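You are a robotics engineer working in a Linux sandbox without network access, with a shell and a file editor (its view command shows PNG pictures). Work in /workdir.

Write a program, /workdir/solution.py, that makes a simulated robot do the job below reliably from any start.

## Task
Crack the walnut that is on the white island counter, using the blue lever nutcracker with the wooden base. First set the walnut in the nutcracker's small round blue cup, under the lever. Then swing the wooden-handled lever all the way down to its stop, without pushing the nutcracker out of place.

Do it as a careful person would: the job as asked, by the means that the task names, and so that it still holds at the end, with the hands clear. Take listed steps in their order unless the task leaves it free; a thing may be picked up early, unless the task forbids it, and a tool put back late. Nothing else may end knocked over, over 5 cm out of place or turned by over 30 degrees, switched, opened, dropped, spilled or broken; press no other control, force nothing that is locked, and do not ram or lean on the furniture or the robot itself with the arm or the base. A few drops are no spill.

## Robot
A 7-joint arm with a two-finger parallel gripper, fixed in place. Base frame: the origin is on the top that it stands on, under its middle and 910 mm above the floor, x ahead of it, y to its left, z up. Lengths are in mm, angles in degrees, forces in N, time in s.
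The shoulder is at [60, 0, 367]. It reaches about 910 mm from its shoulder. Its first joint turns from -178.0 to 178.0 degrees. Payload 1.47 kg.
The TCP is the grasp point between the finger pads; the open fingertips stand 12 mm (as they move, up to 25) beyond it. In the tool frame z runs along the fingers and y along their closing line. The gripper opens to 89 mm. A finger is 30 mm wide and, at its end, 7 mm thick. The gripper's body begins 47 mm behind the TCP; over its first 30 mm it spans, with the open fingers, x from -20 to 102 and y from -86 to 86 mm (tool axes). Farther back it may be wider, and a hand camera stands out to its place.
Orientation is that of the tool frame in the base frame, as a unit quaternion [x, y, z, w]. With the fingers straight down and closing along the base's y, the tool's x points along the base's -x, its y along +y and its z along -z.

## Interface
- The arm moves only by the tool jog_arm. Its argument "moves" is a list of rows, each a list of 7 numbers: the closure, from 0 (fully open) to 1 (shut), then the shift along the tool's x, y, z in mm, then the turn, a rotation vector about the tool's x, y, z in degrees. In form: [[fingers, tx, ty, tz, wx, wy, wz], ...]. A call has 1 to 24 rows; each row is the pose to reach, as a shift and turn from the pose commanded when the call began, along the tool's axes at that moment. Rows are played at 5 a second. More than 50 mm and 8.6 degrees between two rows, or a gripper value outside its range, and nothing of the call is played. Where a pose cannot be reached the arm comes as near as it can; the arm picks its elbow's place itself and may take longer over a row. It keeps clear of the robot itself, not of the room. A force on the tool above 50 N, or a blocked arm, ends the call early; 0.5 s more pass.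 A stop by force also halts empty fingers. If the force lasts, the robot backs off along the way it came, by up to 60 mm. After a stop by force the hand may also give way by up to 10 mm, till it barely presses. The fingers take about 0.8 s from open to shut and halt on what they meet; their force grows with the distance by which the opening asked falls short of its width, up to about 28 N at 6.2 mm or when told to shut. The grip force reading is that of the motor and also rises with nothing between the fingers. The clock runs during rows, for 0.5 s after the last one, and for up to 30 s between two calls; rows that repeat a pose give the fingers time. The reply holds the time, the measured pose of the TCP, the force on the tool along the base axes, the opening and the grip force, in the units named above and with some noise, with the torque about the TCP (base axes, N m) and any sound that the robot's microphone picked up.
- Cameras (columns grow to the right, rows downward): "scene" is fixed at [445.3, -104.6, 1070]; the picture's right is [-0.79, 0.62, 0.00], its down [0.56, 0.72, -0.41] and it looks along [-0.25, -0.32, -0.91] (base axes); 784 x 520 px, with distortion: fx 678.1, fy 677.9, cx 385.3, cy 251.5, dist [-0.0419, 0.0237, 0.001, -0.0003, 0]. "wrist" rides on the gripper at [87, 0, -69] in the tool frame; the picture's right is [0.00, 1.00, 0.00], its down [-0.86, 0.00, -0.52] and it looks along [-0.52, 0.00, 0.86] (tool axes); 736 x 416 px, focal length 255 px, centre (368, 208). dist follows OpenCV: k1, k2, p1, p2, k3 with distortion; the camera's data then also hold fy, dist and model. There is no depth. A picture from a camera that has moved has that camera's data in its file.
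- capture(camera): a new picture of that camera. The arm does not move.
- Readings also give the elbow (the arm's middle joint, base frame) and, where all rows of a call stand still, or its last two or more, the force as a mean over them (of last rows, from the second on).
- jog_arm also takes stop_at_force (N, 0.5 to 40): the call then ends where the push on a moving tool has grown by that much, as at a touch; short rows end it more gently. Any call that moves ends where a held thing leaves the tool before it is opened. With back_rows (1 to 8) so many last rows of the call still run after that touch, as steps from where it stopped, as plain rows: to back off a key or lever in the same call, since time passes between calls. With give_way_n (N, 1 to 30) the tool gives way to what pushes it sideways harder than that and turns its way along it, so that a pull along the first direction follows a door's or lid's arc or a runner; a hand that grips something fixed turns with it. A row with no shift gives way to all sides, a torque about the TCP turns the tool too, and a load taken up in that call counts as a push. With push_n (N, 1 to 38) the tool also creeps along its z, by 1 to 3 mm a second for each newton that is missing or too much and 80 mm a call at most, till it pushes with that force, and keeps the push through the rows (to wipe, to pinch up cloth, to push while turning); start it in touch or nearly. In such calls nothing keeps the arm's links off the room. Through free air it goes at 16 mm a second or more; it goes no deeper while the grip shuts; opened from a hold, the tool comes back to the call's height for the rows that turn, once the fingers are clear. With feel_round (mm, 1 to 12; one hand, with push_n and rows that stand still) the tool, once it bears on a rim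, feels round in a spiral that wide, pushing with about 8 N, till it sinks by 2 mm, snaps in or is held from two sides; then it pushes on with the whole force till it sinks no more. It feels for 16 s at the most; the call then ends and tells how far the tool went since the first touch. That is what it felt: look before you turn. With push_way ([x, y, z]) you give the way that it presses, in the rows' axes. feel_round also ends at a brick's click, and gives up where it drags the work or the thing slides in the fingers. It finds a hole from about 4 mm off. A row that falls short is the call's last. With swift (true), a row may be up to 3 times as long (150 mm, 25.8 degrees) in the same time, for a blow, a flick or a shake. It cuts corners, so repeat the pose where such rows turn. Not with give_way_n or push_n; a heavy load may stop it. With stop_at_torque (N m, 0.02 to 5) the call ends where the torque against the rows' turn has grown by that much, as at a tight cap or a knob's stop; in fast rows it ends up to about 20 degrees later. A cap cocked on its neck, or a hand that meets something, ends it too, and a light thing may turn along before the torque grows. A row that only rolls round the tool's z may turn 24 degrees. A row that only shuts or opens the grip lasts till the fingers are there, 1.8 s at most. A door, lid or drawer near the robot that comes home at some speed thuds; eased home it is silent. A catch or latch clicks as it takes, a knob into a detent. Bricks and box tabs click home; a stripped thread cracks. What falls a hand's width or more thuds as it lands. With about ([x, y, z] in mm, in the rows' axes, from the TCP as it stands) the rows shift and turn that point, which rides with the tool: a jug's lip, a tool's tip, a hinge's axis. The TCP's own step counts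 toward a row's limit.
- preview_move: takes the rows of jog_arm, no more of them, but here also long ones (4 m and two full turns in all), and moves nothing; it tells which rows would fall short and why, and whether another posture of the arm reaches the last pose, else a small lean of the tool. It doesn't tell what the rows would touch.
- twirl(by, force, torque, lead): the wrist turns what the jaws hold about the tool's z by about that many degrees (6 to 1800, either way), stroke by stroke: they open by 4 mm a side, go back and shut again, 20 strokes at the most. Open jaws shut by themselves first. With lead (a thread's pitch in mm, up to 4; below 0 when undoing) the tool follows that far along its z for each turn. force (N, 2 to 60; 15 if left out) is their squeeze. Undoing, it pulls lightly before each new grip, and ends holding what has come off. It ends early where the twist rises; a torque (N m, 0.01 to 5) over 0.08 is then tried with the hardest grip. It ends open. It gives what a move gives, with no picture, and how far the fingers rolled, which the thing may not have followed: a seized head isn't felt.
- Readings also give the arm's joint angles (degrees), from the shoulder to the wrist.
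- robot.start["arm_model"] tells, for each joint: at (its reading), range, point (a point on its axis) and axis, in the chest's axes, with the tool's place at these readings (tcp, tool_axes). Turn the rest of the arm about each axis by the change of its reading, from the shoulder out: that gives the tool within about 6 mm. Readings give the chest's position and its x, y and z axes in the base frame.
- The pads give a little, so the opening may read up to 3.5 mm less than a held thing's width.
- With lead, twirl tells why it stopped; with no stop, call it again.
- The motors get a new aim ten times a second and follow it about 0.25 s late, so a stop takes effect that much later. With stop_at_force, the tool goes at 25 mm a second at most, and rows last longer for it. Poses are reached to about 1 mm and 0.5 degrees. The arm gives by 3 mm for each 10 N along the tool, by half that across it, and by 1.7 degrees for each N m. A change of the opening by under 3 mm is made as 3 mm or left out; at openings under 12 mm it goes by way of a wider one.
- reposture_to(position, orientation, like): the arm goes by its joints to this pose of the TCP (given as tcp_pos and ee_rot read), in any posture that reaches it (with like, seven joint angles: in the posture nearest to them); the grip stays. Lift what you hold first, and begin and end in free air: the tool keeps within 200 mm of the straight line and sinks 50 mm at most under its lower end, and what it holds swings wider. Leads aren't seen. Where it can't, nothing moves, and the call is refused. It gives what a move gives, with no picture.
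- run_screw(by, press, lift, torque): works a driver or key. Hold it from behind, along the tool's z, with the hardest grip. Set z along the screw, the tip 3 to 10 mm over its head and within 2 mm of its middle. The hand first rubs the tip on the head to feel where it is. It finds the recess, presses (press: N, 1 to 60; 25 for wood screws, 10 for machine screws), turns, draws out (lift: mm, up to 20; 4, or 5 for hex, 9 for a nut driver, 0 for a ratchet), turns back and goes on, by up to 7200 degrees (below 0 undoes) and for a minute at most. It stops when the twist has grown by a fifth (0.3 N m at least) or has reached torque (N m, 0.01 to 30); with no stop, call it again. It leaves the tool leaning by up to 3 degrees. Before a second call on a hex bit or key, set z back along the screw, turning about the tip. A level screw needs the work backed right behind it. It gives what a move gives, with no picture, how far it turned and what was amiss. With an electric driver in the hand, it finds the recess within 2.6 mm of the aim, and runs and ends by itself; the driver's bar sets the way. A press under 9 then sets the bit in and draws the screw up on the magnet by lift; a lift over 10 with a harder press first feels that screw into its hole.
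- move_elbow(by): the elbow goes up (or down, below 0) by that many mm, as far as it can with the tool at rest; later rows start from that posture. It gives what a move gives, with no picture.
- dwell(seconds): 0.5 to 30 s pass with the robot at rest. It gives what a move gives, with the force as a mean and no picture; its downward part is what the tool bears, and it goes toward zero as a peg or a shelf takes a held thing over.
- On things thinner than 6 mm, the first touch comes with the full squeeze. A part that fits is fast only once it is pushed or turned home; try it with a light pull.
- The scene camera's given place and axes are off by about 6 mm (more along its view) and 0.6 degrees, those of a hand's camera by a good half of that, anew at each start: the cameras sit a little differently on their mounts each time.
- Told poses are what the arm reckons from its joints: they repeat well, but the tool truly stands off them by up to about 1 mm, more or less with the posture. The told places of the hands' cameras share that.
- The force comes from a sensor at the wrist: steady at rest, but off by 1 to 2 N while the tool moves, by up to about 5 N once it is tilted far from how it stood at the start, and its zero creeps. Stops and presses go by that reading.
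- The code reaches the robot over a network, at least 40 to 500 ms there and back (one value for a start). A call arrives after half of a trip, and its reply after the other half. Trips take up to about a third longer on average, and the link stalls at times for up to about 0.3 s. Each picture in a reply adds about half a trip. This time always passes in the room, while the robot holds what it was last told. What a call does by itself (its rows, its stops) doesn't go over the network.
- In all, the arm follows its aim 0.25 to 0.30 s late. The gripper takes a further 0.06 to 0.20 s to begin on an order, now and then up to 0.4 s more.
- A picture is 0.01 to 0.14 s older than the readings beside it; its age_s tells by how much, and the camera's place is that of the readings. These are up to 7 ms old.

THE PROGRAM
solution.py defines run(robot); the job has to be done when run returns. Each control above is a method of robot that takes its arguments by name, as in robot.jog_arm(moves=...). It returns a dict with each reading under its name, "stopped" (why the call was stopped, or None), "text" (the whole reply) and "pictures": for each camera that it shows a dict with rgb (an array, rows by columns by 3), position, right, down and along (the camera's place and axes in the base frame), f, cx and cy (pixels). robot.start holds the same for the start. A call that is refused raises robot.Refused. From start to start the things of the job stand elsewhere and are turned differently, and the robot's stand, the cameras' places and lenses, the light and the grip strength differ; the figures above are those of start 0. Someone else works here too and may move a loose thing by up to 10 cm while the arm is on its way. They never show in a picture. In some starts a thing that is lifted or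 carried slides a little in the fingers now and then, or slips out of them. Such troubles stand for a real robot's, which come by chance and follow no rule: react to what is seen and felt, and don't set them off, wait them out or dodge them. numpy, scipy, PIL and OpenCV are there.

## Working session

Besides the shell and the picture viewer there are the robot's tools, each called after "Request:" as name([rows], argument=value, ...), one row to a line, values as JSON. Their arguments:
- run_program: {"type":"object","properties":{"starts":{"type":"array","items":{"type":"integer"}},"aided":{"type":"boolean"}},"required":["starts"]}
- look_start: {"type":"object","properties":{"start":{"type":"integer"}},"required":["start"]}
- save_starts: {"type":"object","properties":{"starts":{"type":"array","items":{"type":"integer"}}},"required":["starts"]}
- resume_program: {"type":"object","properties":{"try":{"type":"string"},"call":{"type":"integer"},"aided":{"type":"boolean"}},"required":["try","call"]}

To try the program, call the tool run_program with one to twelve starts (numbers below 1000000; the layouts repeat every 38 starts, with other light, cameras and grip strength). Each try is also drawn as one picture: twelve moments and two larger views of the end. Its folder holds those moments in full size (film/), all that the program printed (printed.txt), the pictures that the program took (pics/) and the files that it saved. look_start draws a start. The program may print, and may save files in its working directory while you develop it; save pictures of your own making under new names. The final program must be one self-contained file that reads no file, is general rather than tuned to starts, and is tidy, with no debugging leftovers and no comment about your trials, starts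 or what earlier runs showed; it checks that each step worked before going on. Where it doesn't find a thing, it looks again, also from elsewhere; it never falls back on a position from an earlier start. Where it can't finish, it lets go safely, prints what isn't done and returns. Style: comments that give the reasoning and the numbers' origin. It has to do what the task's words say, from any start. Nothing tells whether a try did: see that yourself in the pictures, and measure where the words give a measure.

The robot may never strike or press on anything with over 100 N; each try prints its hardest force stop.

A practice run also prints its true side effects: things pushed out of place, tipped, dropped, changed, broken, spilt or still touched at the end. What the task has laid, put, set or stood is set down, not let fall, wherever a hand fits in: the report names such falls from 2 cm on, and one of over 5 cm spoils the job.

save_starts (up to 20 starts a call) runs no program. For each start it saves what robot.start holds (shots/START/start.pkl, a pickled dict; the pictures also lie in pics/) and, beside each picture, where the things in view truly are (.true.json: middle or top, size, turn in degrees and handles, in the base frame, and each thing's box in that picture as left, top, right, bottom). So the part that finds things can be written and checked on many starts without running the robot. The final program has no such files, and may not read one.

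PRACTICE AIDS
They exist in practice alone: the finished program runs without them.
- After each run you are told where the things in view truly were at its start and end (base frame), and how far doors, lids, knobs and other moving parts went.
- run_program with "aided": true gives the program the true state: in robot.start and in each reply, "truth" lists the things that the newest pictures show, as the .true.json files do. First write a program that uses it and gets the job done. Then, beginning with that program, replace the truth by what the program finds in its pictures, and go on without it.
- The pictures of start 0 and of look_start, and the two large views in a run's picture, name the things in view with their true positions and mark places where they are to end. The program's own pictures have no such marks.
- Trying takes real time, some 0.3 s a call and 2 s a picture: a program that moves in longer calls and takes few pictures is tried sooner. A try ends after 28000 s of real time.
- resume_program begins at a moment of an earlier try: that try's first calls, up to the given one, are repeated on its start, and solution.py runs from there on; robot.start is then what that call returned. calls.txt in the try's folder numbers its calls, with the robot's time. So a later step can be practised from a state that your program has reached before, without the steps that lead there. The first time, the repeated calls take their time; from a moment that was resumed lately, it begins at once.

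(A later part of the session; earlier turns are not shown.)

View /workdir/pics/sheet_scene_0.jpg

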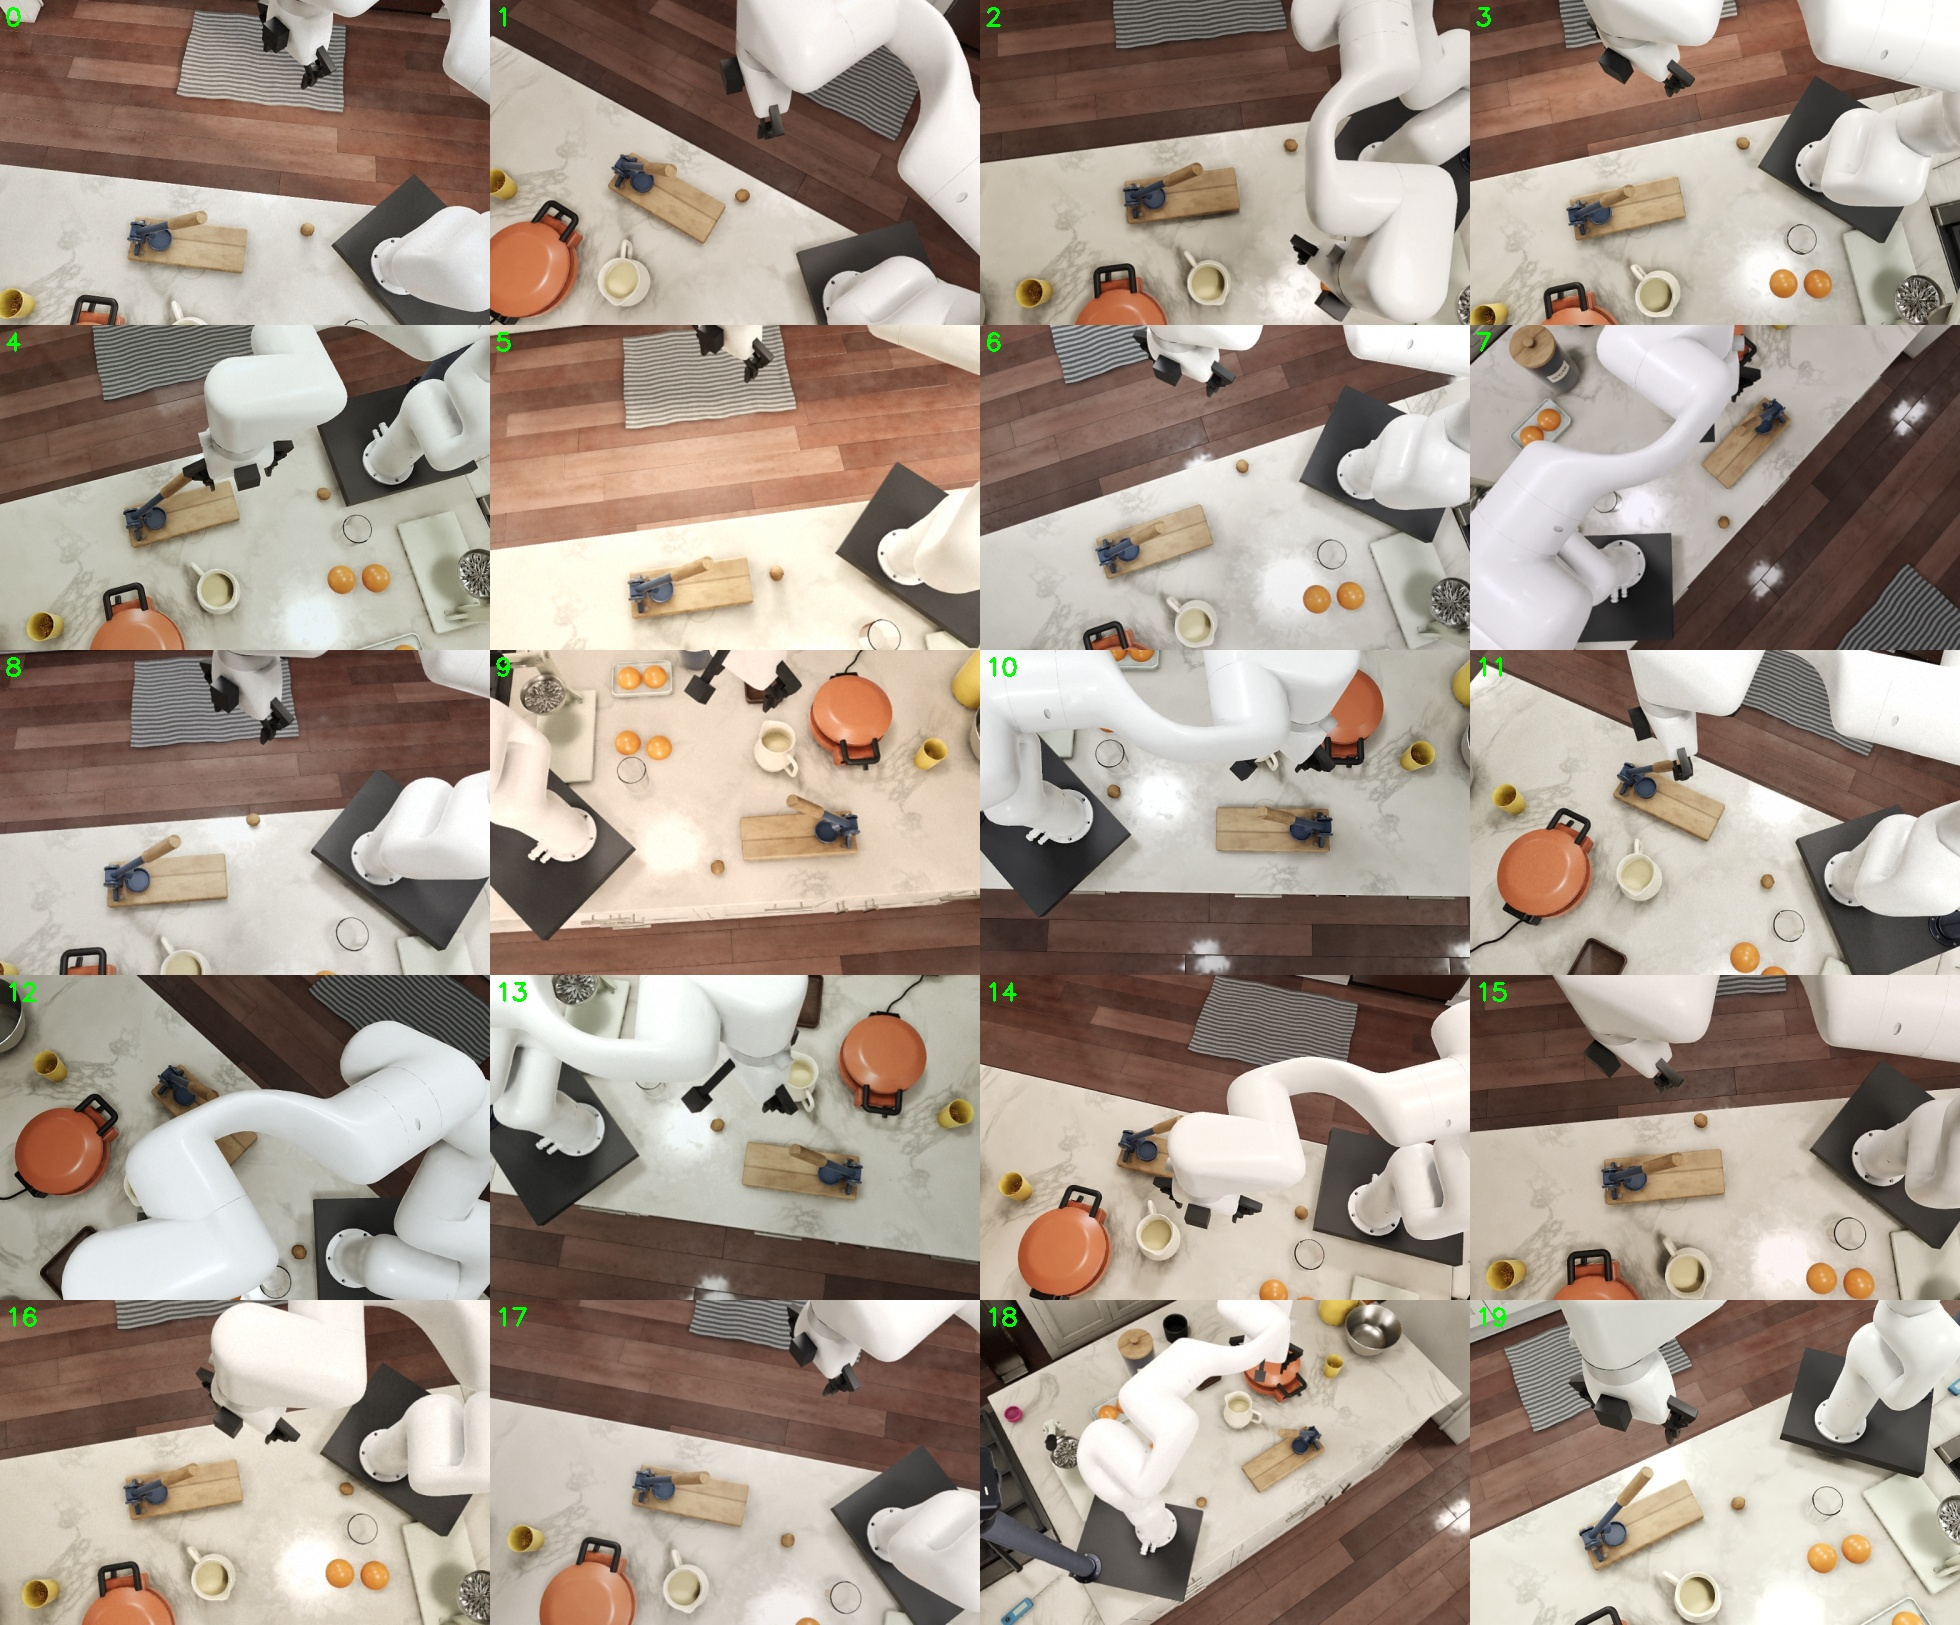

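View /workdir/pics/sheet_scene_20.jpg

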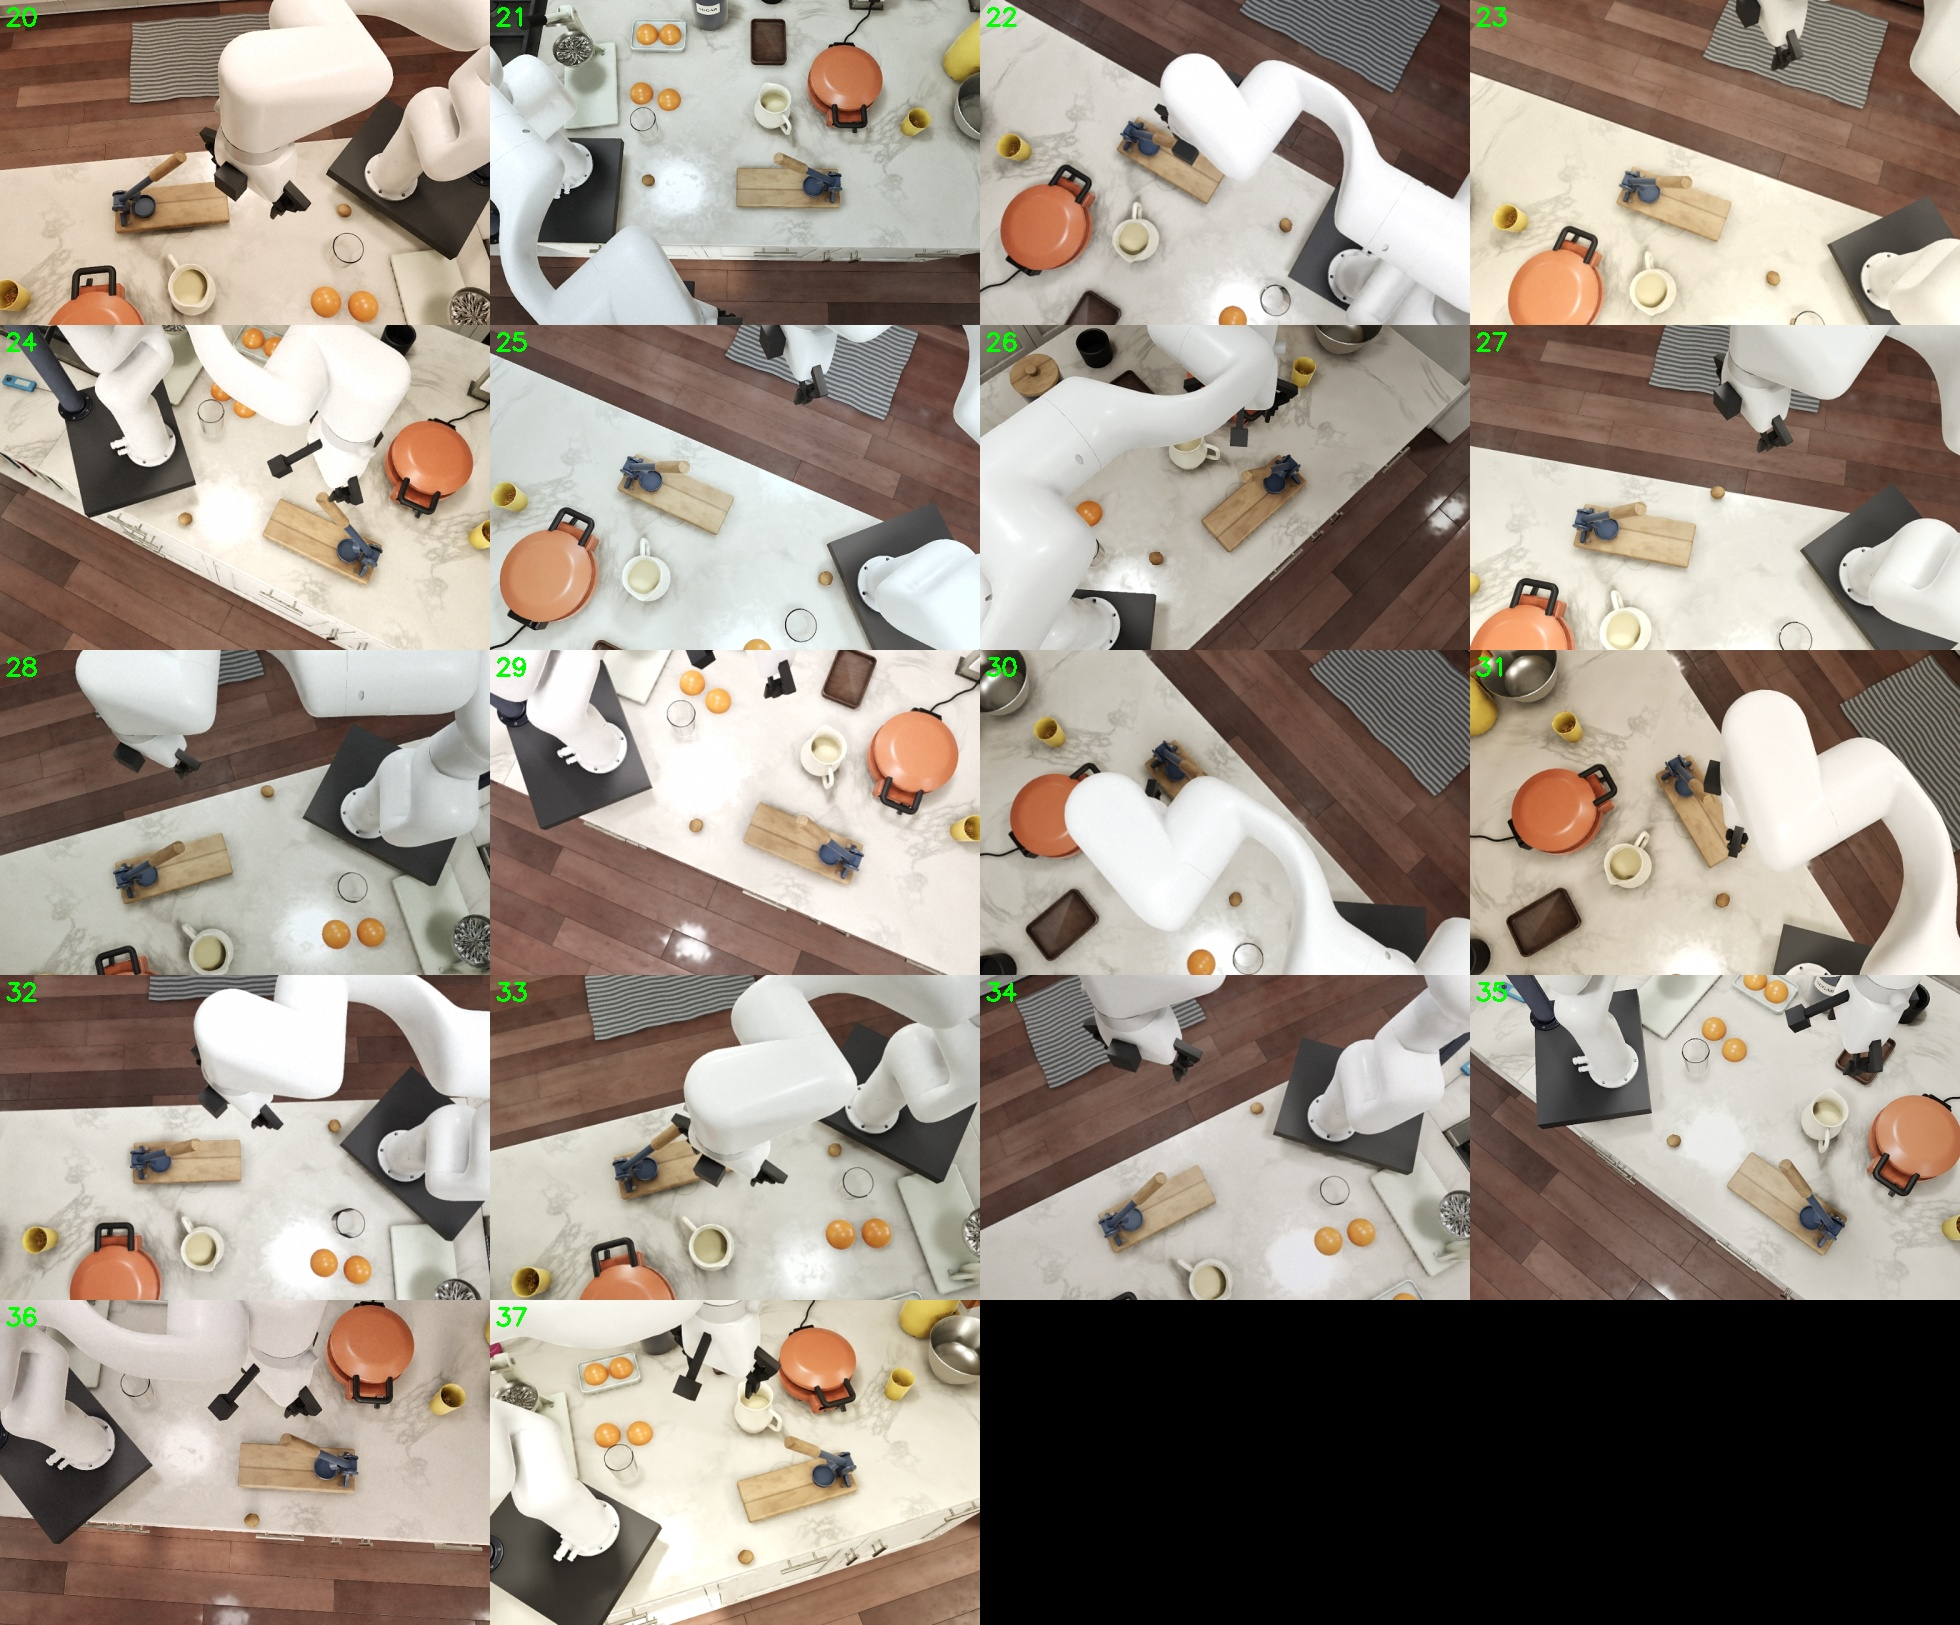

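View /workdir/pics/sheet_wrist_0.jpg

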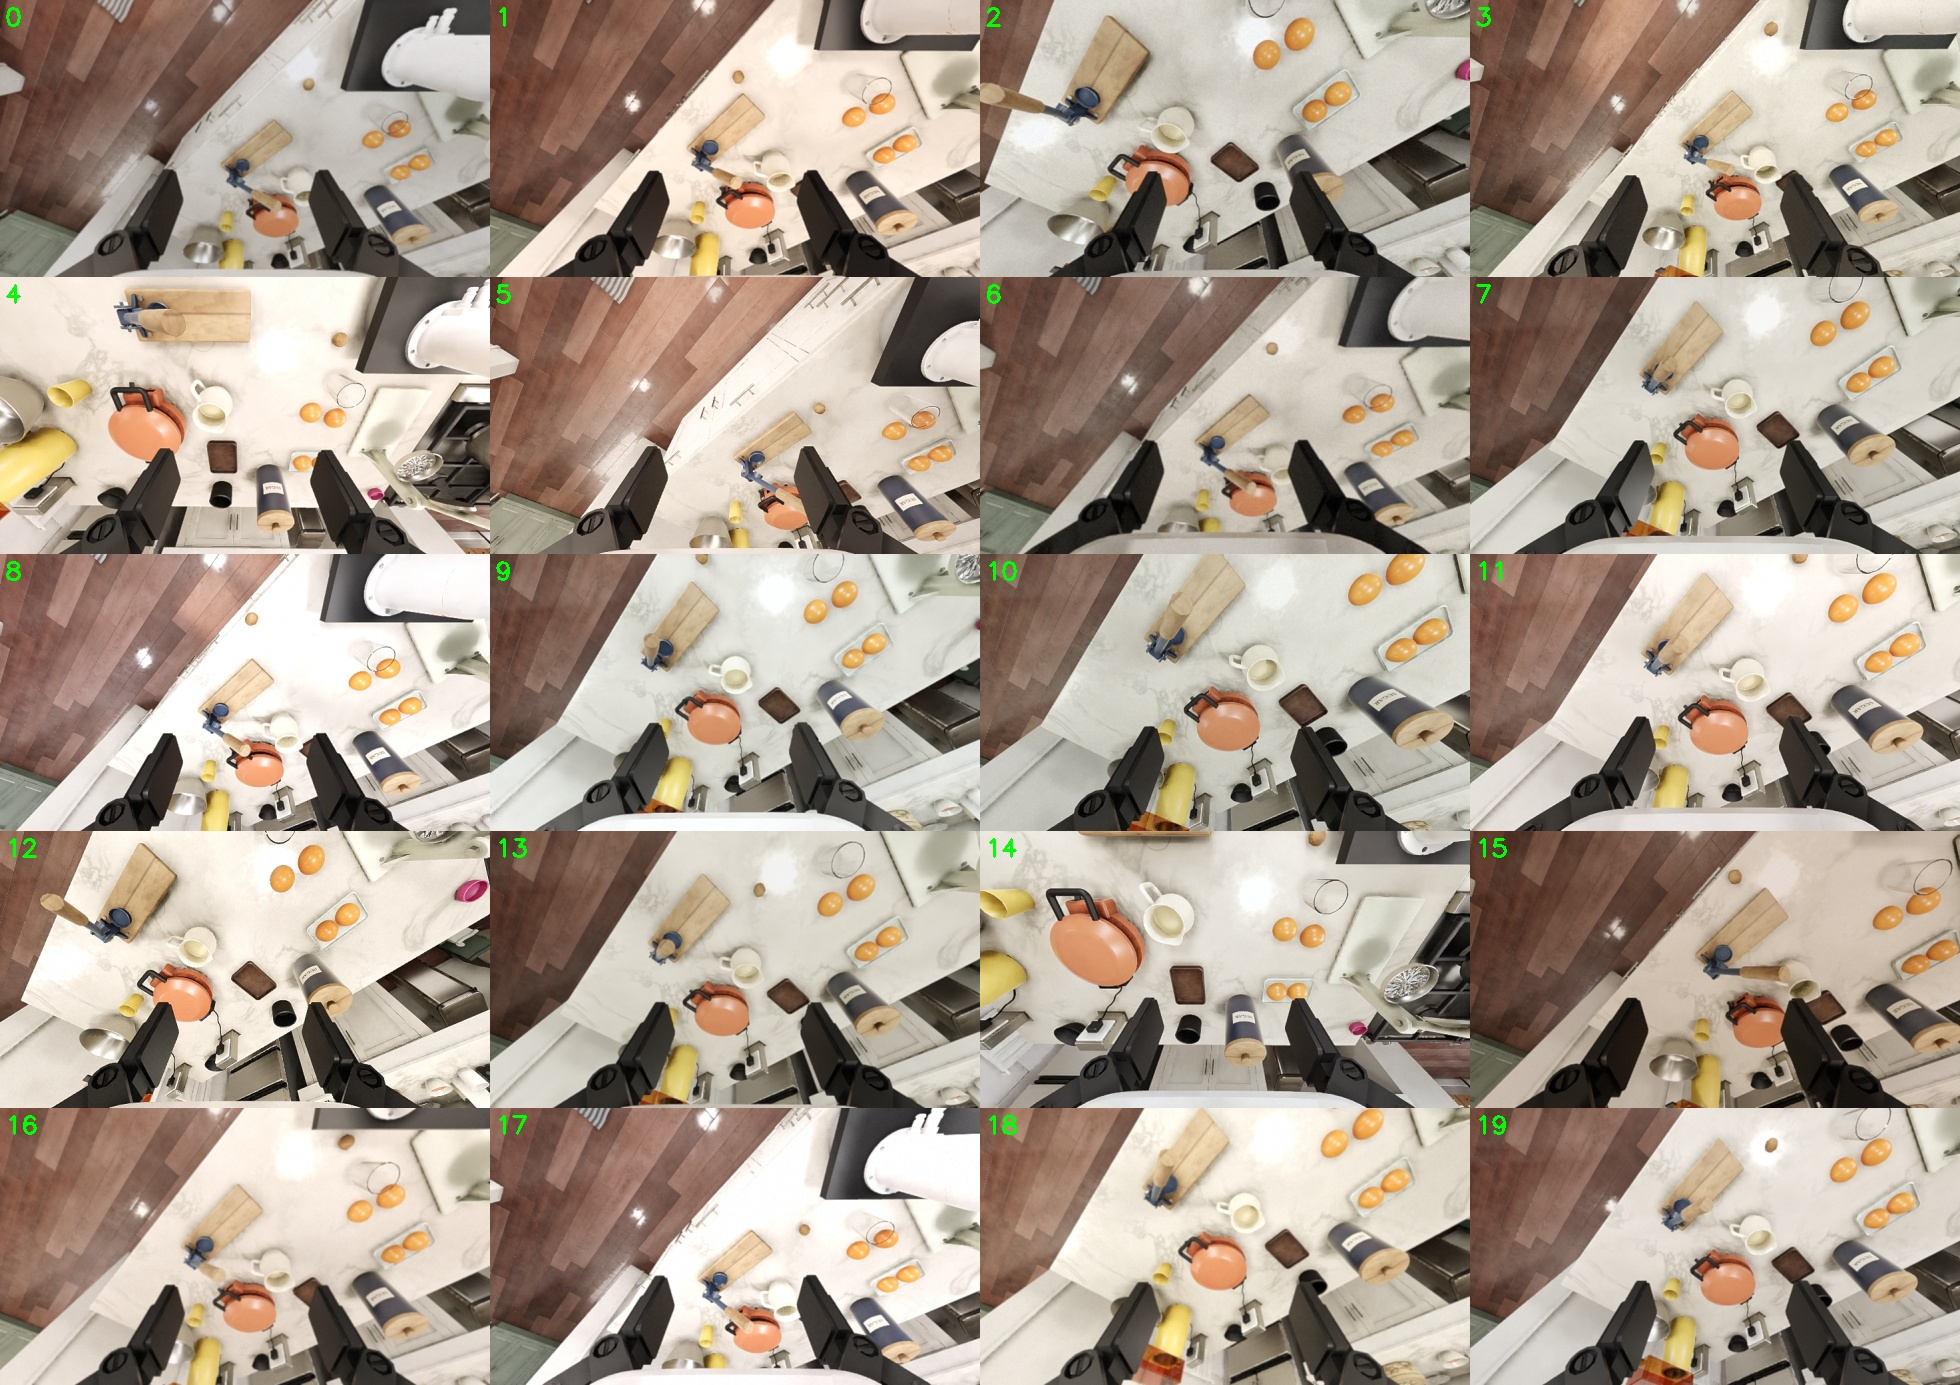

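```bash
cd /workdir; cat shots/4/pics/000_scene.true.json; echo; cat shots/2/pics/000_scene.true.json; echo; python3 - <<'E'
import pickle,numpy as np
for s in range(38):
    d=pickle.load(open(f'shots/{s}/start.pkl','rb'))
    w=d['pictures']['wrist'];c=d['pictures']['scene']
    print(s,d['ee_rot'],d['joint angles'],d['chest position'],w['f'],w['rgb'].shape,w.get('dist'),c['f'],c['rgb'].shape,c.get('model'))
E
```

```text
{"time_s": 0.0, "things": [{"name": "walnut", "centre": [77.0, -159.0, 15.0], "size": [38.0, 33.0, 30.0], "yaw": -134.0, "tilt": 0, "foot_top_z": [0.0, 30.0], "box": [507, 260, 529, 280]}, {"name": "nutcracker anvil", "top": [30.0, -600.0, 32.0], "size": [46.0, 46.0], "yaw": 180.0}, {"name": "nutcracker lever", "centre": [30.0, -544.0, 204.0], "handles": [[30.0, -510.0, 247.0]], "moves": "turns", "axis": [-1.0, 0.0, 0.0], "pivot": [30.0, -648.0, 82.0], "now": -0.0, "shut_open": [0.0, 55.0], "box": [209, 235, 308, 311]}, {"name": "batter jug", "centre": [233.0, -500.0, 63.0], "size": [143.0, 99.0, 126.0], "yaw": -150.0, "tilt": 0, "foot_top_z": [0.0, 126.0], "handles": [[177.0, -532.0, 75.0]], "box": [304, 379, 384, 463]}, {"name": "nutcracker", "centre": [30.0, -533.0, 51.0], "size": [110.0, 285.0, 101.0], "yaw": 180.0, "tilt": 0, "foot_top_z": [0.0, 101.0], "box": [197, 249, 384, 357]}]}
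{"time_s": 0.0, "things": [{"name": "walnut", "centre": [120.0, -211.0, 15.0], "size": [38.0, 33.0, 30.0], "yaw": -93.0, "tilt": 0, "foot_top_z": [0.0, 30.0], "box": [487, 222, 509, 243]}, {"name": "nutcracker anvil", "top": [446.0, -403.0, 32.0], "size": [46.0, 46.0], "yaw": -135.0}, {"name": "nutcracker lever", "centre": [406.0, -364.0, 204.0], "handles": [[382.0, -339.0, 247.0]], "moves": "turns", "axis": [-0.71, -0.71, 0.0], "pivot": [480.0, -437.0, 82.0], "now": -0.0, "shut_open": [0.0, 55.0], "box": [240, 259, 357, 320]}, {"name": "canister lid", "centre": [636.0, 212.0, 202.0], "size": [120.0, 120.0, 40.0], "yaw": -45.0, "tilt": 0, "foot_top_z": [182.0, 222.0]}, {"name": "batter jug", "centre": [518.0, -188.0, 63.0], "size": [143.0, 99.0, 126.0], "yaw": -105.0, "tilt": 0, "foot_top_z": [0.0, 126.0], "handles": [[502.0, -251.0, 75.0]], "box": [326, 401, 401, 489]}, {"name": "orange half", "centre": [343.0, 81.0, 18.0], "size": [72.0, 72.0, 36.0], "yaw": -45.0, "tilt": 0, "foot_top_z": [0.0, 36.0], "box": [544, 449, 569, 472]}, {"name": "small tumbler", "centre": [233.0, 50.0, 45.0], "size": [72.0, 72.0, 90.0], "yaw": -45.0, "tilt": 0, "foot_top_z": [0.0, 90.0], "box": [570, 377, 596, 388]}]}
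0 [-0.001, 1.0, 0.0, 0.0] [-90.0, -15.8, 5.1, 108.8, 1.4, 86.9, 94.7] [0.0, 0.1, 367.1] 255.3 (416, 736, 3) None 678.1 (520, 784, 3) radial
1 [-0.001, 1.0, 0.0, 0.0] [-70.3, -24.5, 2.6, 119.1, 1.0, 85.5, 111.9] [0.2, -0.0, 367.0] 255.3 (416, 736, 3) None 678.1 (520, 784, 3) radial
2 [0.0, 1.0, 0.0, -0.001] [70.7, -55.1, -46.5, 126.0, -36.8, 97.0, -145.5] [0.1, -0.0, 366.8] 255.3 (416, 736, 3) None 678.1 (520, 784, 3) radial
3 [0.0, 1.0, 0.0, 0.0] [-75.0, -18.1, 4.6, 106.1, 1.5, 91.9, 109.4] [-0.0, -0.1, 367.0] 255.3 (416, 736, 3) None 678.1 (520, 784, 3) radial
4 [0.001, 1.0, 0.0, 0.0] [-89.2, -14.8, 4.9, 116.5, 1.3, 78.3, 95.4] [-0.0, -0.1, 367.1] 255.3 (416, 736, 3) None 678.1 (520, 784, 3) radial
5 [0.0, 1.0, 0.002, 0.0] [-88.2, 1.9, -0.6, 98.7, 0.0, 79.6, 91.2] [0.1, -0.0, 366.9] 255.3 (416, 736, 3) None 678.1 (520, 784, 3) radial
6 [0.001, 1.0, 0.001, 0.001] [-82.6, -11.8, 4.4, 110.0, 1.0, 81.8, 101.7] [0.2, 0.0, 366.9] 255.3 (416, 736, 3) None 678.1 (520, 784, 3) radial
7 [0.001, 1.0, 0.0, 0.0] [-43.1, -15.2, 4.4, 105.0, 1.1, 90.1, 141.2] [-0.0, -0.0, 367.0] 255.3 (416, 736, 3) None 592.8 (520, 784, 3) radial
8 [0.0, 1.0, 0.0, 0.0] [-78.4, -27.6, 4.9, 121.7, 2.3, 85.8, 105.7] [0.0, -0.0, 366.9] 255.3 (416, 736, 3) None 678.1 (520, 784, 3) radial
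9 [0.0, 1.0, 0.0, 0.0] [-48.5, -11.7, 14.8, 98.5, 3.0, 92.8, 146.2] [0.1, -0.0, 366.9] 255.3 (416, 736, 3) None 678.1 (520, 784, 3) radial
10 [-0.002, 1.0, 0.0, 0.0] [-38.0, -4.0, 2.5, 104.1, 0.2, 79.9, 144.3] [-0.3, -0.0, 367.0] 255.3 (416, 736, 3) None 678.1 (520, 784, 3) radial
11 [0.0, 1.0, 0.0, 0.0] [-46.5, -12.3, 5.9, 110.4, 1.3, 81.9, 139.0] [0.2, 0.1, 367.1] 255.3 (416, 736, 3) None 678.1 (520, 784, 3) radial
12 [0.0, 1.0, 0.0, 0.0] [72.7, -47.4, -45.4, 112.2, -32.5, 102.8, -149.8] [-0.1, 0.0, 366.9] 255.3 (416, 736, 3) None 678.1 (520, 784, 3) radial
13 [0.0, 1.0, 0.0, -0.001] [-42.8, -16.5, 4.3, 109.7, 1.1, 86.8, 141.3] [-0.0, 0.1, 367.0] 255.3 (416, 736, 3) None 678.1 (520, 784, 3) radial
14 [0.0, 1.0, 0.001, 0.0] [-71.4, -16.3, 5.7, 119.7, 1.7, 76.6, 113.6] [-0.1, 0.0, 367.1] 255.3 (416, 736, 3) None 678.1 (520, 784, 3) radial
15 [0.0, 1.0, 0.0, 0.0] [-62.0, 2.0, 0.8, 94.8, 0.0, 83.2, 118.8] [-0.2, -0.0, 366.9] 255.3 (416, 736, 3) None 678.1 (520, 784, 3) radial
16 [-0.001, 1.0, 0.0, 0.0] [-58.1, -28.2, 2.9, 124.6, 1.4, 83.6, 124.3] [-0.0, -0.1, 366.9] 255.3 (416, 736, 3) None 678.1 (520, 784, 3) radial
17 [0.0, 1.0, 0.0, 0.0] [-85.1, -25.4, 2.6, 123.9, 1.1, 81.5, 97.1] [0.3, 0.1, 366.9] 255.3 (416, 736, 3) None 678.1 (520, 784, 3) radial
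18 [0.0, 1.0, 0.0, 0.0] [-39.8, -6.8, 7.0, 94.8, 0.8, 92.0, 147.1] [0.0, 0.1, 367.2] 255.3 (416, 736, 3) None 678.1 (520, 784, 3) radial
19 [0.0, 1.0, 0.0, -0.001] [-45.4, 0.6, 0.7, 89.4, 0.0, 90.0, 135.3] [-0.1, 0.0, 367.0] 255.3 (416, 736, 3) None 678.1 (520, 784, 3) radial
20 [0.0, 1.0, 0.0, 0.0] [-47.6, -15.6, 20.4, 107.2, 5.4, 87.4, 151.8] [0.1, -0.0, 367.1] 255.3 (416, 736, 3) None 678.1 (520, 784, 3) radial
21 [0.0, 1.0, 0.0, 0.0] [-133.2, 4.8, -1.1, 93.6, 0.1, 81.6, 45.6] [0.1, 0.0, 367.0] 255.3 (416, 736, 3) None 678.1 (520, 784, 3) radial
22 [-0.001, 1.0, 0.001, 0.0] [-99.1, -12.2, 4.1, 116.2, 0.9, 76.1, 84.6] [-0.2, -0.1, 367.1] 255.3 (416, 736, 3) None 678.1 (520, 784, 3) radial
23 [0.001, 1.0, 0.0, 0.0] [-74.5, 2.0, -0.1, 86.5, 0.0, 91.5, 105.5] [0.0, 0.1, 366.8] 255.3 (416, 736, 3) None 668.7 (520, 784, 3) radial
24 [-0.001, 1.0, 0.0, 0.0] [-50.1, -11.5, 2.4, 113.4, 0.5, 78.1, 132.1] [-0.1, -0.1, 367.0] 255.3 (416, 736, 3) None 678.1 (520, 784, 3) radial
25 [-0.001, 1.0, -0.001, 0.0] [-75.6, -15.6, 4.3, 106.3, 1.1, 89.2, 108.4] [0.1, -0.2, 366.9] 255.3 (416, 736, 3) None 678.1 (520, 784, 3) radial
26 [-0.001, 1.0, 0.0, 0.0] [-44.9, -4.7, 4.6, 99.6, 0.4, 85.1, 139.6] [0.0, -0.0, 366.9] 255.3 (416, 736, 3) None 678.1 (520, 784, 3) radial
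27 [0.0, 1.0, 0.0, -0.001] [-72.0, -24.8, 2.8, 120.4, 1.1, 84.5, 110.4] [0.2, -0.1, 367.1] 255.3 (416, 736, 3) None 678.1 (520, 784, 3) radial
28 [0.001, 1.0, 0.001, 0.001] [-66.4, -7.8, 2.1, 108.4, 0.4, 79.5, 115.7] [-0.1, -0.1, 367.0] 255.3 (416, 736, 3) None 678.1 (520, 784, 3) radial
29 [0.0, 1.0, 0.0, 0.0] [-36.3, -23.3, 11.6, 111.1, 4.6, 91.8, 154.5] [-0.0, 0.1, 366.8] 255.3 (416, 736, 3) None 678.1 (520, 784, 3) radial
30 [0.0, 1.0, -0.001, -0.001] [-59.7, -10.5, 29.8, 103.1, 5.1, 86.0, 149.4] [-0.0, -0.0, 366.8] 255.3 (416, 736, 3) None 678.1 (520, 784, 3) radial
31 [0.0, 1.0, 0.0, 0.0] [-37.6, -22.7, -9.3, 115.0, -3.6, 87.4, 133.9] [0.1, 0.0, 367.1] 255.3 (416, 736, 3) None 678.1 (520, 784, 3) radial
32 [0.0, 1.0, 0.0, 0.0] [-54.7, -13.9, 2.4, 105.8, 0.6, 88.0, 127.6] [0.0, 0.0, 366.9] 255.3 (416, 736, 3) None 678.1 (520, 784, 3) radial
33 [0.0, 1.0, 0.0, 0.0] [-44.6, -16.9, 13.4, 115.8, 3.9, 80.7, 147.7] [0.0, -0.1, 367.2] 255.3 (416, 736, 3) None 678.1 (520, 784, 3) radial
34 [0.0, 1.0, 0.0, 0.0] [-68.7, -15.3, 3.7, 101.0, 1.0, 94.3, 115.0] [0.0, -0.1, 367.0] 255.3 (416, 736, 3) None 678.1 (520, 784, 3) radial
35 [-0.001, 1.0, 0.0, 0.0] [-20.2, 1.2, -6.7, 89.6, 0.1, 89.1, 153.0] [0.1, -0.1, 367.1] 255.3 (416, 736, 3) None 678.1 (520, 784, 3) radial
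36 [-0.001, 1.0, 0.0, 0.0] [-43.6, -15.7, 2.5, 114.6, 0.7, 81.2, 138.6] [0.1, -0.0, 367.0] 255.3 (416, 736, 3) None 678.1 (520, 784, 3) radial
37 [0.0, 1.0, 0.0, 0.0] [-39.5, -28.7, 1.0, 119.1, 0.5, 89.6, 141.4] [-0.3, -0.1, 366.9] 255.3 (416, 736, 3) None 678.1 (520, 784, 3) radial
```

```bash
cd /workdir; cat > base.py <<'E'
import numpy as np, cv2
from scipy.spatial.transform import Rotation as Rot
UP=np.array([0,0,1.])
def unit(v):
    v=np.asarray(v,float); return v/np.linalg.norm(v)
def frame(z,xh):
    z=unit(z); x=unit(np.asarray(xh,float)-np.dot(xh,z)*z); return np.column_stack([x,np.cross(z,x),z])
class Arm:
    def __init__(s,robot):
        s.r=robot; s.last=robot.start; s.grip=0.0; s.sync()
    def pose(s):
        return np.array(s.last['tcp_pos'],float),Rot.from_quat(s.last['ee_rot']).as_matrix()
    def sync(s):
        s.p,s.R=s.pose()
    def path(s,poses,grip=None,step=40,turn=7,**kw):
        if grip is not None: s.grip=grip
        pts=[];p,R=s.p,s.R
        for q,Q in poses:
            rv=Rot.from_matrix(R.T@Q).as_rotvec()
            n=max(1,int(np.ceil(max(np.linalg.norm(q-p)/step,np.degrees(np.linalg.norm(rv))/turn))))
            for i in range(1,n+1): pts.append((p+(q-p)*i/n,R@Rot.from_rotvec(rv*i/n).as_matrix()))
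            p,R=q,Q
        for k in range(0,len(pts),24):
            ch=pts[k:k+24]
            rows=[[s.grip,*(s.R.T@(q-s.p)).tolist(),*Rot.from_matrix(s.R.T@Q).as_rotvec(degrees=True).tolist()] for q,Q in ch]
            s.last=s.r.jog_arm(moves=rows,**kw)
            s.p,s.R=ch[-1]
            if s.last['stopped']:
                print('STOP',s.last['text']); s.sync(); return False
        p,R=s.pose()
        print('at',p.round(1),'err',(p-s.p).round(1),Rot.from_matrix(R@s.R.T).as_rotvec(degrees=True).round(2),s.last['joint angles'],s.last['ft_force'],s.last['gripper_width'],s.last['clock'],list(s.last['pictures']))
        return True
    def go(s,p,R=None,**kw):
        return s.path([(np.asarray(p,float),s.R if R is None else R)],**kw)
E
cat base.py > solution.py; cat >> solution.py <<'E'
def run(robot):
    a=Arm(robot)
    T={t['name']:t for t in robot.start['truth']}
    cup=np.array(T['nutcracker anvil']['top']); piv=np.array(T['nutcracker lever']['pivot'])
    u=unit((cup-piv)*[1,1,0]); v=np.cross(UP,u)
    print(u,v)
    def L(x,y,z): return cup*[1,1,0]+u*x+v*y+UP*z
    a.go(L(200,0,400),frame(-UP,u)); print(a.last['text'])
    r=robot.capture(camera='wrist'); print(r['text'])
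    for p,z,x in [(L(120,100,330),-UP,u+v),(L(40,130,250),-UP,v),(L(0,110,130),-UP-0.4*v,v),(L(0,80,75),-UP-0.9*v,v),(L(0,130,130),-UP-0.5*v,v),(L(100,110,130),-UP-0.5*v-0.5*u,u+v)]:
        pass
    for p,z,x in [(L(120,120,330),-UP,u+v),(L(40,130,250),-UP,v),(L(0,110,130),-UP,v),(L(0,110,70),-UP-0.3*v,v),(L(0,130,130),-UP,v),(L(90,110,100),-UP,u+v),(L(90,130,350),-UP,u+v),(L(200,0,380),-UP,u),(L(330,0,330),-UP,u),(L(290,0,80),-UP,u),(L(330,0,380),-UP,u)]:
        ok=a.go(p,frame(z,x))
        if not ok: return
        robot.capture(camera='wrist')
    robot.capture(camera='scene')
E
```

```text
(no output)
```

```bash
cd /workdir; cat base.py > solution.py; cat >> solution.py <<'E'
def run(robot):
    a=Arm(robot)
    T={t['name']:t for t in robot.start['truth']}
    cup=np.array(T['nutcracker anvil']['top']); piv=np.array(T['nutcracker lever']['pivot'])
    u=unit((cup-piv)*[1,1,0]); v=np.cross(UP,u)
    print(u,v)
    def L(x,y,z): return cup*[1,1,0]+u*x+v*y+UP*z
    a.go(L(200,140,400),frame(-UP,u+v)); print(a.last['text'])
    r=robot.capture(camera='wrist'); print(r['text'])
    for p,z,x in [(L(40,140,250),-UP,v),(L(0,120,130),-UP,v),(L(0,120,70),-UP-0.5*v,v),(L(0,90,55),-UP-1.2*v,v),(L(0,130,100),-UP-1.2*v,v),(L(70,150,180),-UP-1.2*v,v),(L(60,150,130),-UP,v),(L(100,110,80),-UP,u+v),(L(130,70,60),-UP-0.4*u-0.2*v,u+0.6*v),(L(150,150,130),-UP,u+v),(L(-60,150,130),-UP,v),(L(-90,100,90),-UP,v-u),(L(-90,150,130),-UP,v-u),(L(0,200,380),-UP,v)]:
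        ok=a.go(p,frame(z,x))
        if not ok: return
        robot.capture(camera='wrist')
        if abs(p[2]-55)<1: robot.capture(camera='scene')
    robot.capture(camera='scene')
E
```

```text
(no output)
```

Request:
run_program(starts=[0], aided=true)

```text
start 0: the program ran to its end; ended at 42 s after 32 calls; force stops 0; side effects: nutcracker lever was not taken as far as it goes; picture: runs/004_start0/film.png
truly, at the start (base frame, mm): walnut middle [141.0, -199.0, 15.0], turned -3.0 degrees; nutcracker anvil top [446.0, -403.0, 32.0], turned -135.0 degrees; nutcracker lever middle [406.0, -364.0, 204.0], turned to -0.0 degrees (shut 0.0, open 55.0)
truly, at the end (base frame, mm): walnut middle [141.0, -199.0, 15.0], turned -3.0 degrees; nutcracker anvil top [446.0, -403.0, 32.0], turned -135.0 degrees; nutcracker lever middle [406.0, -364.0, 204.0], turned to -0.0 degrees (shut 0.0, open 55.0); nutcracker middle [398.0, -355.0, 51.0], turned -135.0 degrees
truly, parts that move: nutcracker lever turns from 0 (shut) to 55 (open) degrees: -0 at the start, -0 to -0 on the way, -0 at the end; waffle iron switch turns from 0 (shut) to 44 (open) degrees: -0 at the start, -0 to -0 on the way, -0 at the end; napkin drawer slides from 0 (shut) to 316 (open) mm: 0 at the start, 0 to 0 on the way, 0 at the end; waffle iron lid turns from 0 (shut) to 102 (open) degrees: -0 at the start, -0 to -0 on the way, -0 at the end; odds drawer slides from 0 (shut) to 316 (open) mm: 0 at the start, 0 to 0 on the way, 0 at the end
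1  0.11  0.  ] [-83.5, -18.1, 13.4, 122.7, 4.1, 74.9, 108.2] [0.5, 0.1, -0.3] 88.8 1.6 []
clock: 1.6
tcp_pos: [205.5, -360.5, 400.4]
ee_rot: [0.0, 1.0, -0.001, -0.001]
ft_force: [0.5, 0.1, -0.3]
torque: [-0.03, 0.07, 0.0]
gripper_width: 88.8
grip_force: 0.1
joint angles: [-83.5, -18.1, 13.4, 122.7, 4.1, 74.9, 108.2]
elbow: [67.0, 43.9, 660.9]
joints allow a turn about the tool's z of: [70.0, -290.0]
chest position: [0.0, 0.1, 367.1]
chest axes: [[1.0, 0.0, 0.0], [0.0, 1.0, 0.0], [0.0, 0.0, 1.0]]
taken
at [ 318.4 -473.7  251.1] err [-0.3  0.   1.1] [-0.11 -0.04  0.03] [-78.8, 18.4, 19.1, 107.4, -7.2, 55.3, 78.6] [0.3, -0.2, 0.1] 88.8 5.3 []
at [ 361.  -489.6  131.6] err [-0.1 -1.7  1.6] [0.   0.   0.03] [-73.0, 35.9, 16.4, 102.5, -13.9, 43.5, 85.7] [0.3, 0.1, 0.1] 88.8 7.7 []
at [ 361.  -488.3   70. ] err [-0.1 -0.4  0. ] [-0.09 -0.25 -0.21] [-88.6, 52.7, 27.5, 91.6, 3.7, 50.2, 63.5] [-0.7, 0.4, -0.6] 88.8 10.8 []
at [ 382.  -466.4   54.6] err [-0.4  0.2 -0.4] [ 0.04  0.02 -0.18] [-94.8, 67.7, 34.1, 78.7, 13.0, 65.2, 54.2] [-1.0, -0.1, -0.3] 88.8 13.3 []
at [ 353.4 -495.    99.5] err [-0.7 -0.1 -0.5] [-0.08  0.02 -0.26] [-97.5, 65.3, 34.9, 74.3, 11.8, 72.8, 55.7] [-1.2, -0.1, -0.4] 88.8 15.8 []
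at [ 289.6 -460.5  179.7] err [-0.8 -0.9 -0.3] [-0.05  0.1  -0.06] [-109.6, 48.4, 38.5, 91.9, 14.7, 75.5, 53.2] [-1.2, -0.3, -0.2] 88.8 18.8 []
at [ 297.3 -467.2  130.2] err [-0.2 -0.6  0.2] [ 0.09 -0.21 -0.23] [-84.5, 29.1, 22.2, 115.5, -16.9, 38.4, 83.7] [0.9, -0.1, 0.1] 88.8 21.9 []
at [ 296.8 -410.9   80.2] err [-0.7 -0.8  0.2] [0.   0.11 0.  ] [-72.5, 28.1, 11.6, 126.9, -12.6, 26.2, 129.1] [0.4, -0.1, -0.1] 88.8 24.9 []
at [ 304.5 -361.6   60.8] err [-0.1 -1.   0.8] [-0.15  0.31 -0.16] [-100.7, 33.9, 36.2, 147.5, 2.3, -10.9, 119.4] [-0.7, 0.1, -0.1] 88.8 27.3 []
at [ 233.2 -403.2  130.3] err [-0.7 -0.2  0.3] [-0.23 -0.   -0.23] [-89.0, 16.0, 21.4, 135.5, -11.8, 29.9, 122.2] [-0.1, 0.2, -0.1] 88.8 29.6 []
at [ 381.6 -552.5  130.9] err [-0.8 -1.   0.9] [ 0.02  0.26 -0.08] [-77.6, 49.4, 24.6, 81.6, -23.3, 54.2, 88.3] [0.3, -0.3, 0.1] 88.8 32.6 []
at [ 438.8 -538.4   90.6] err [-0.1 -1.   0.6] [-0.08  0.24 -0.  ] [-75.1, 59.4, 30.7, 73.6, -32.4, 55.7, 51.5] [0.2, 0.1, 0.3] 88.8 35.6 []
at [ 402.9 -572.9  130.5] err [-0.7 -0.2  0.5] [-0.    0.16 -0.16] [-78.5, 57.2, 31.1, 70.1, -30.0, 60.6, 45.6] [0.2, -0.2, -0.3] 88.8 37.5 []
at [ 303.5 -544.7  380.4] err [-1.1 -0.3  0.4] [-0.08 -0.41 -0.08] [-88.6, 27.3, 31.3, 75.6, -13.7, 80.7, 77.1] [-0.1, 0.4, 0.0] 88.8 40.5 []
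```

```bash
cd /workdir; ls runs/004_start0 runs/004_start0/pics; python3 - <<'E'
import cv2,glob,numpy as np
fs=sorted(glob.glob('runs/004_start0/pics/*wrist.png'))
ims=[]
for f in fs[1:]:
    im=cv2.imread(f); cv2.putText(im,f.split('/')[-1][:3],(5,25),0,0.8,(0,255,0),2); ims.append(im)
while len(ims)%8: ims.append(ims[0]*0)
for k in range(0,len(ims),8):
    cv2.imwrite(f'pics/ex_{k}.jpg',np.vstack([np.hstack(ims[i:i+2]) for i in range(k,k+8,2)]))
E
```

```text
runs/004_start0:
calls.txt
film
film.png
pics
printed.txt
solution.py

runs/004_start0/pics:
000_scene.json
000_scene.png
000_wrist.json
000_wrist.png
002_wrist.json
002_wrist.png
005_wrist.json
005_wrist.png
007_wrist.json
007_wrist.png
010_wrist.json
010_wrist.png
012_wrist.json
012_wrist.png
013_scene.json
013_scene.png
015_wrist.json
015_wrist.png
017_wrist.json
017_wrist.png
020_wrist.json
020_wrist.png
022_wrist.json
022_wrist.png
025_wrist.json
025_wrist.png
027_wrist.json
027_wrist.png
030_wrist.json
030_wrist.png
032_wrist.json
032_wrist.png
034_wrist.json
034_wrist.png
037_wrist.json
037_wrist.png
038_scene.json
038_scene.png
```

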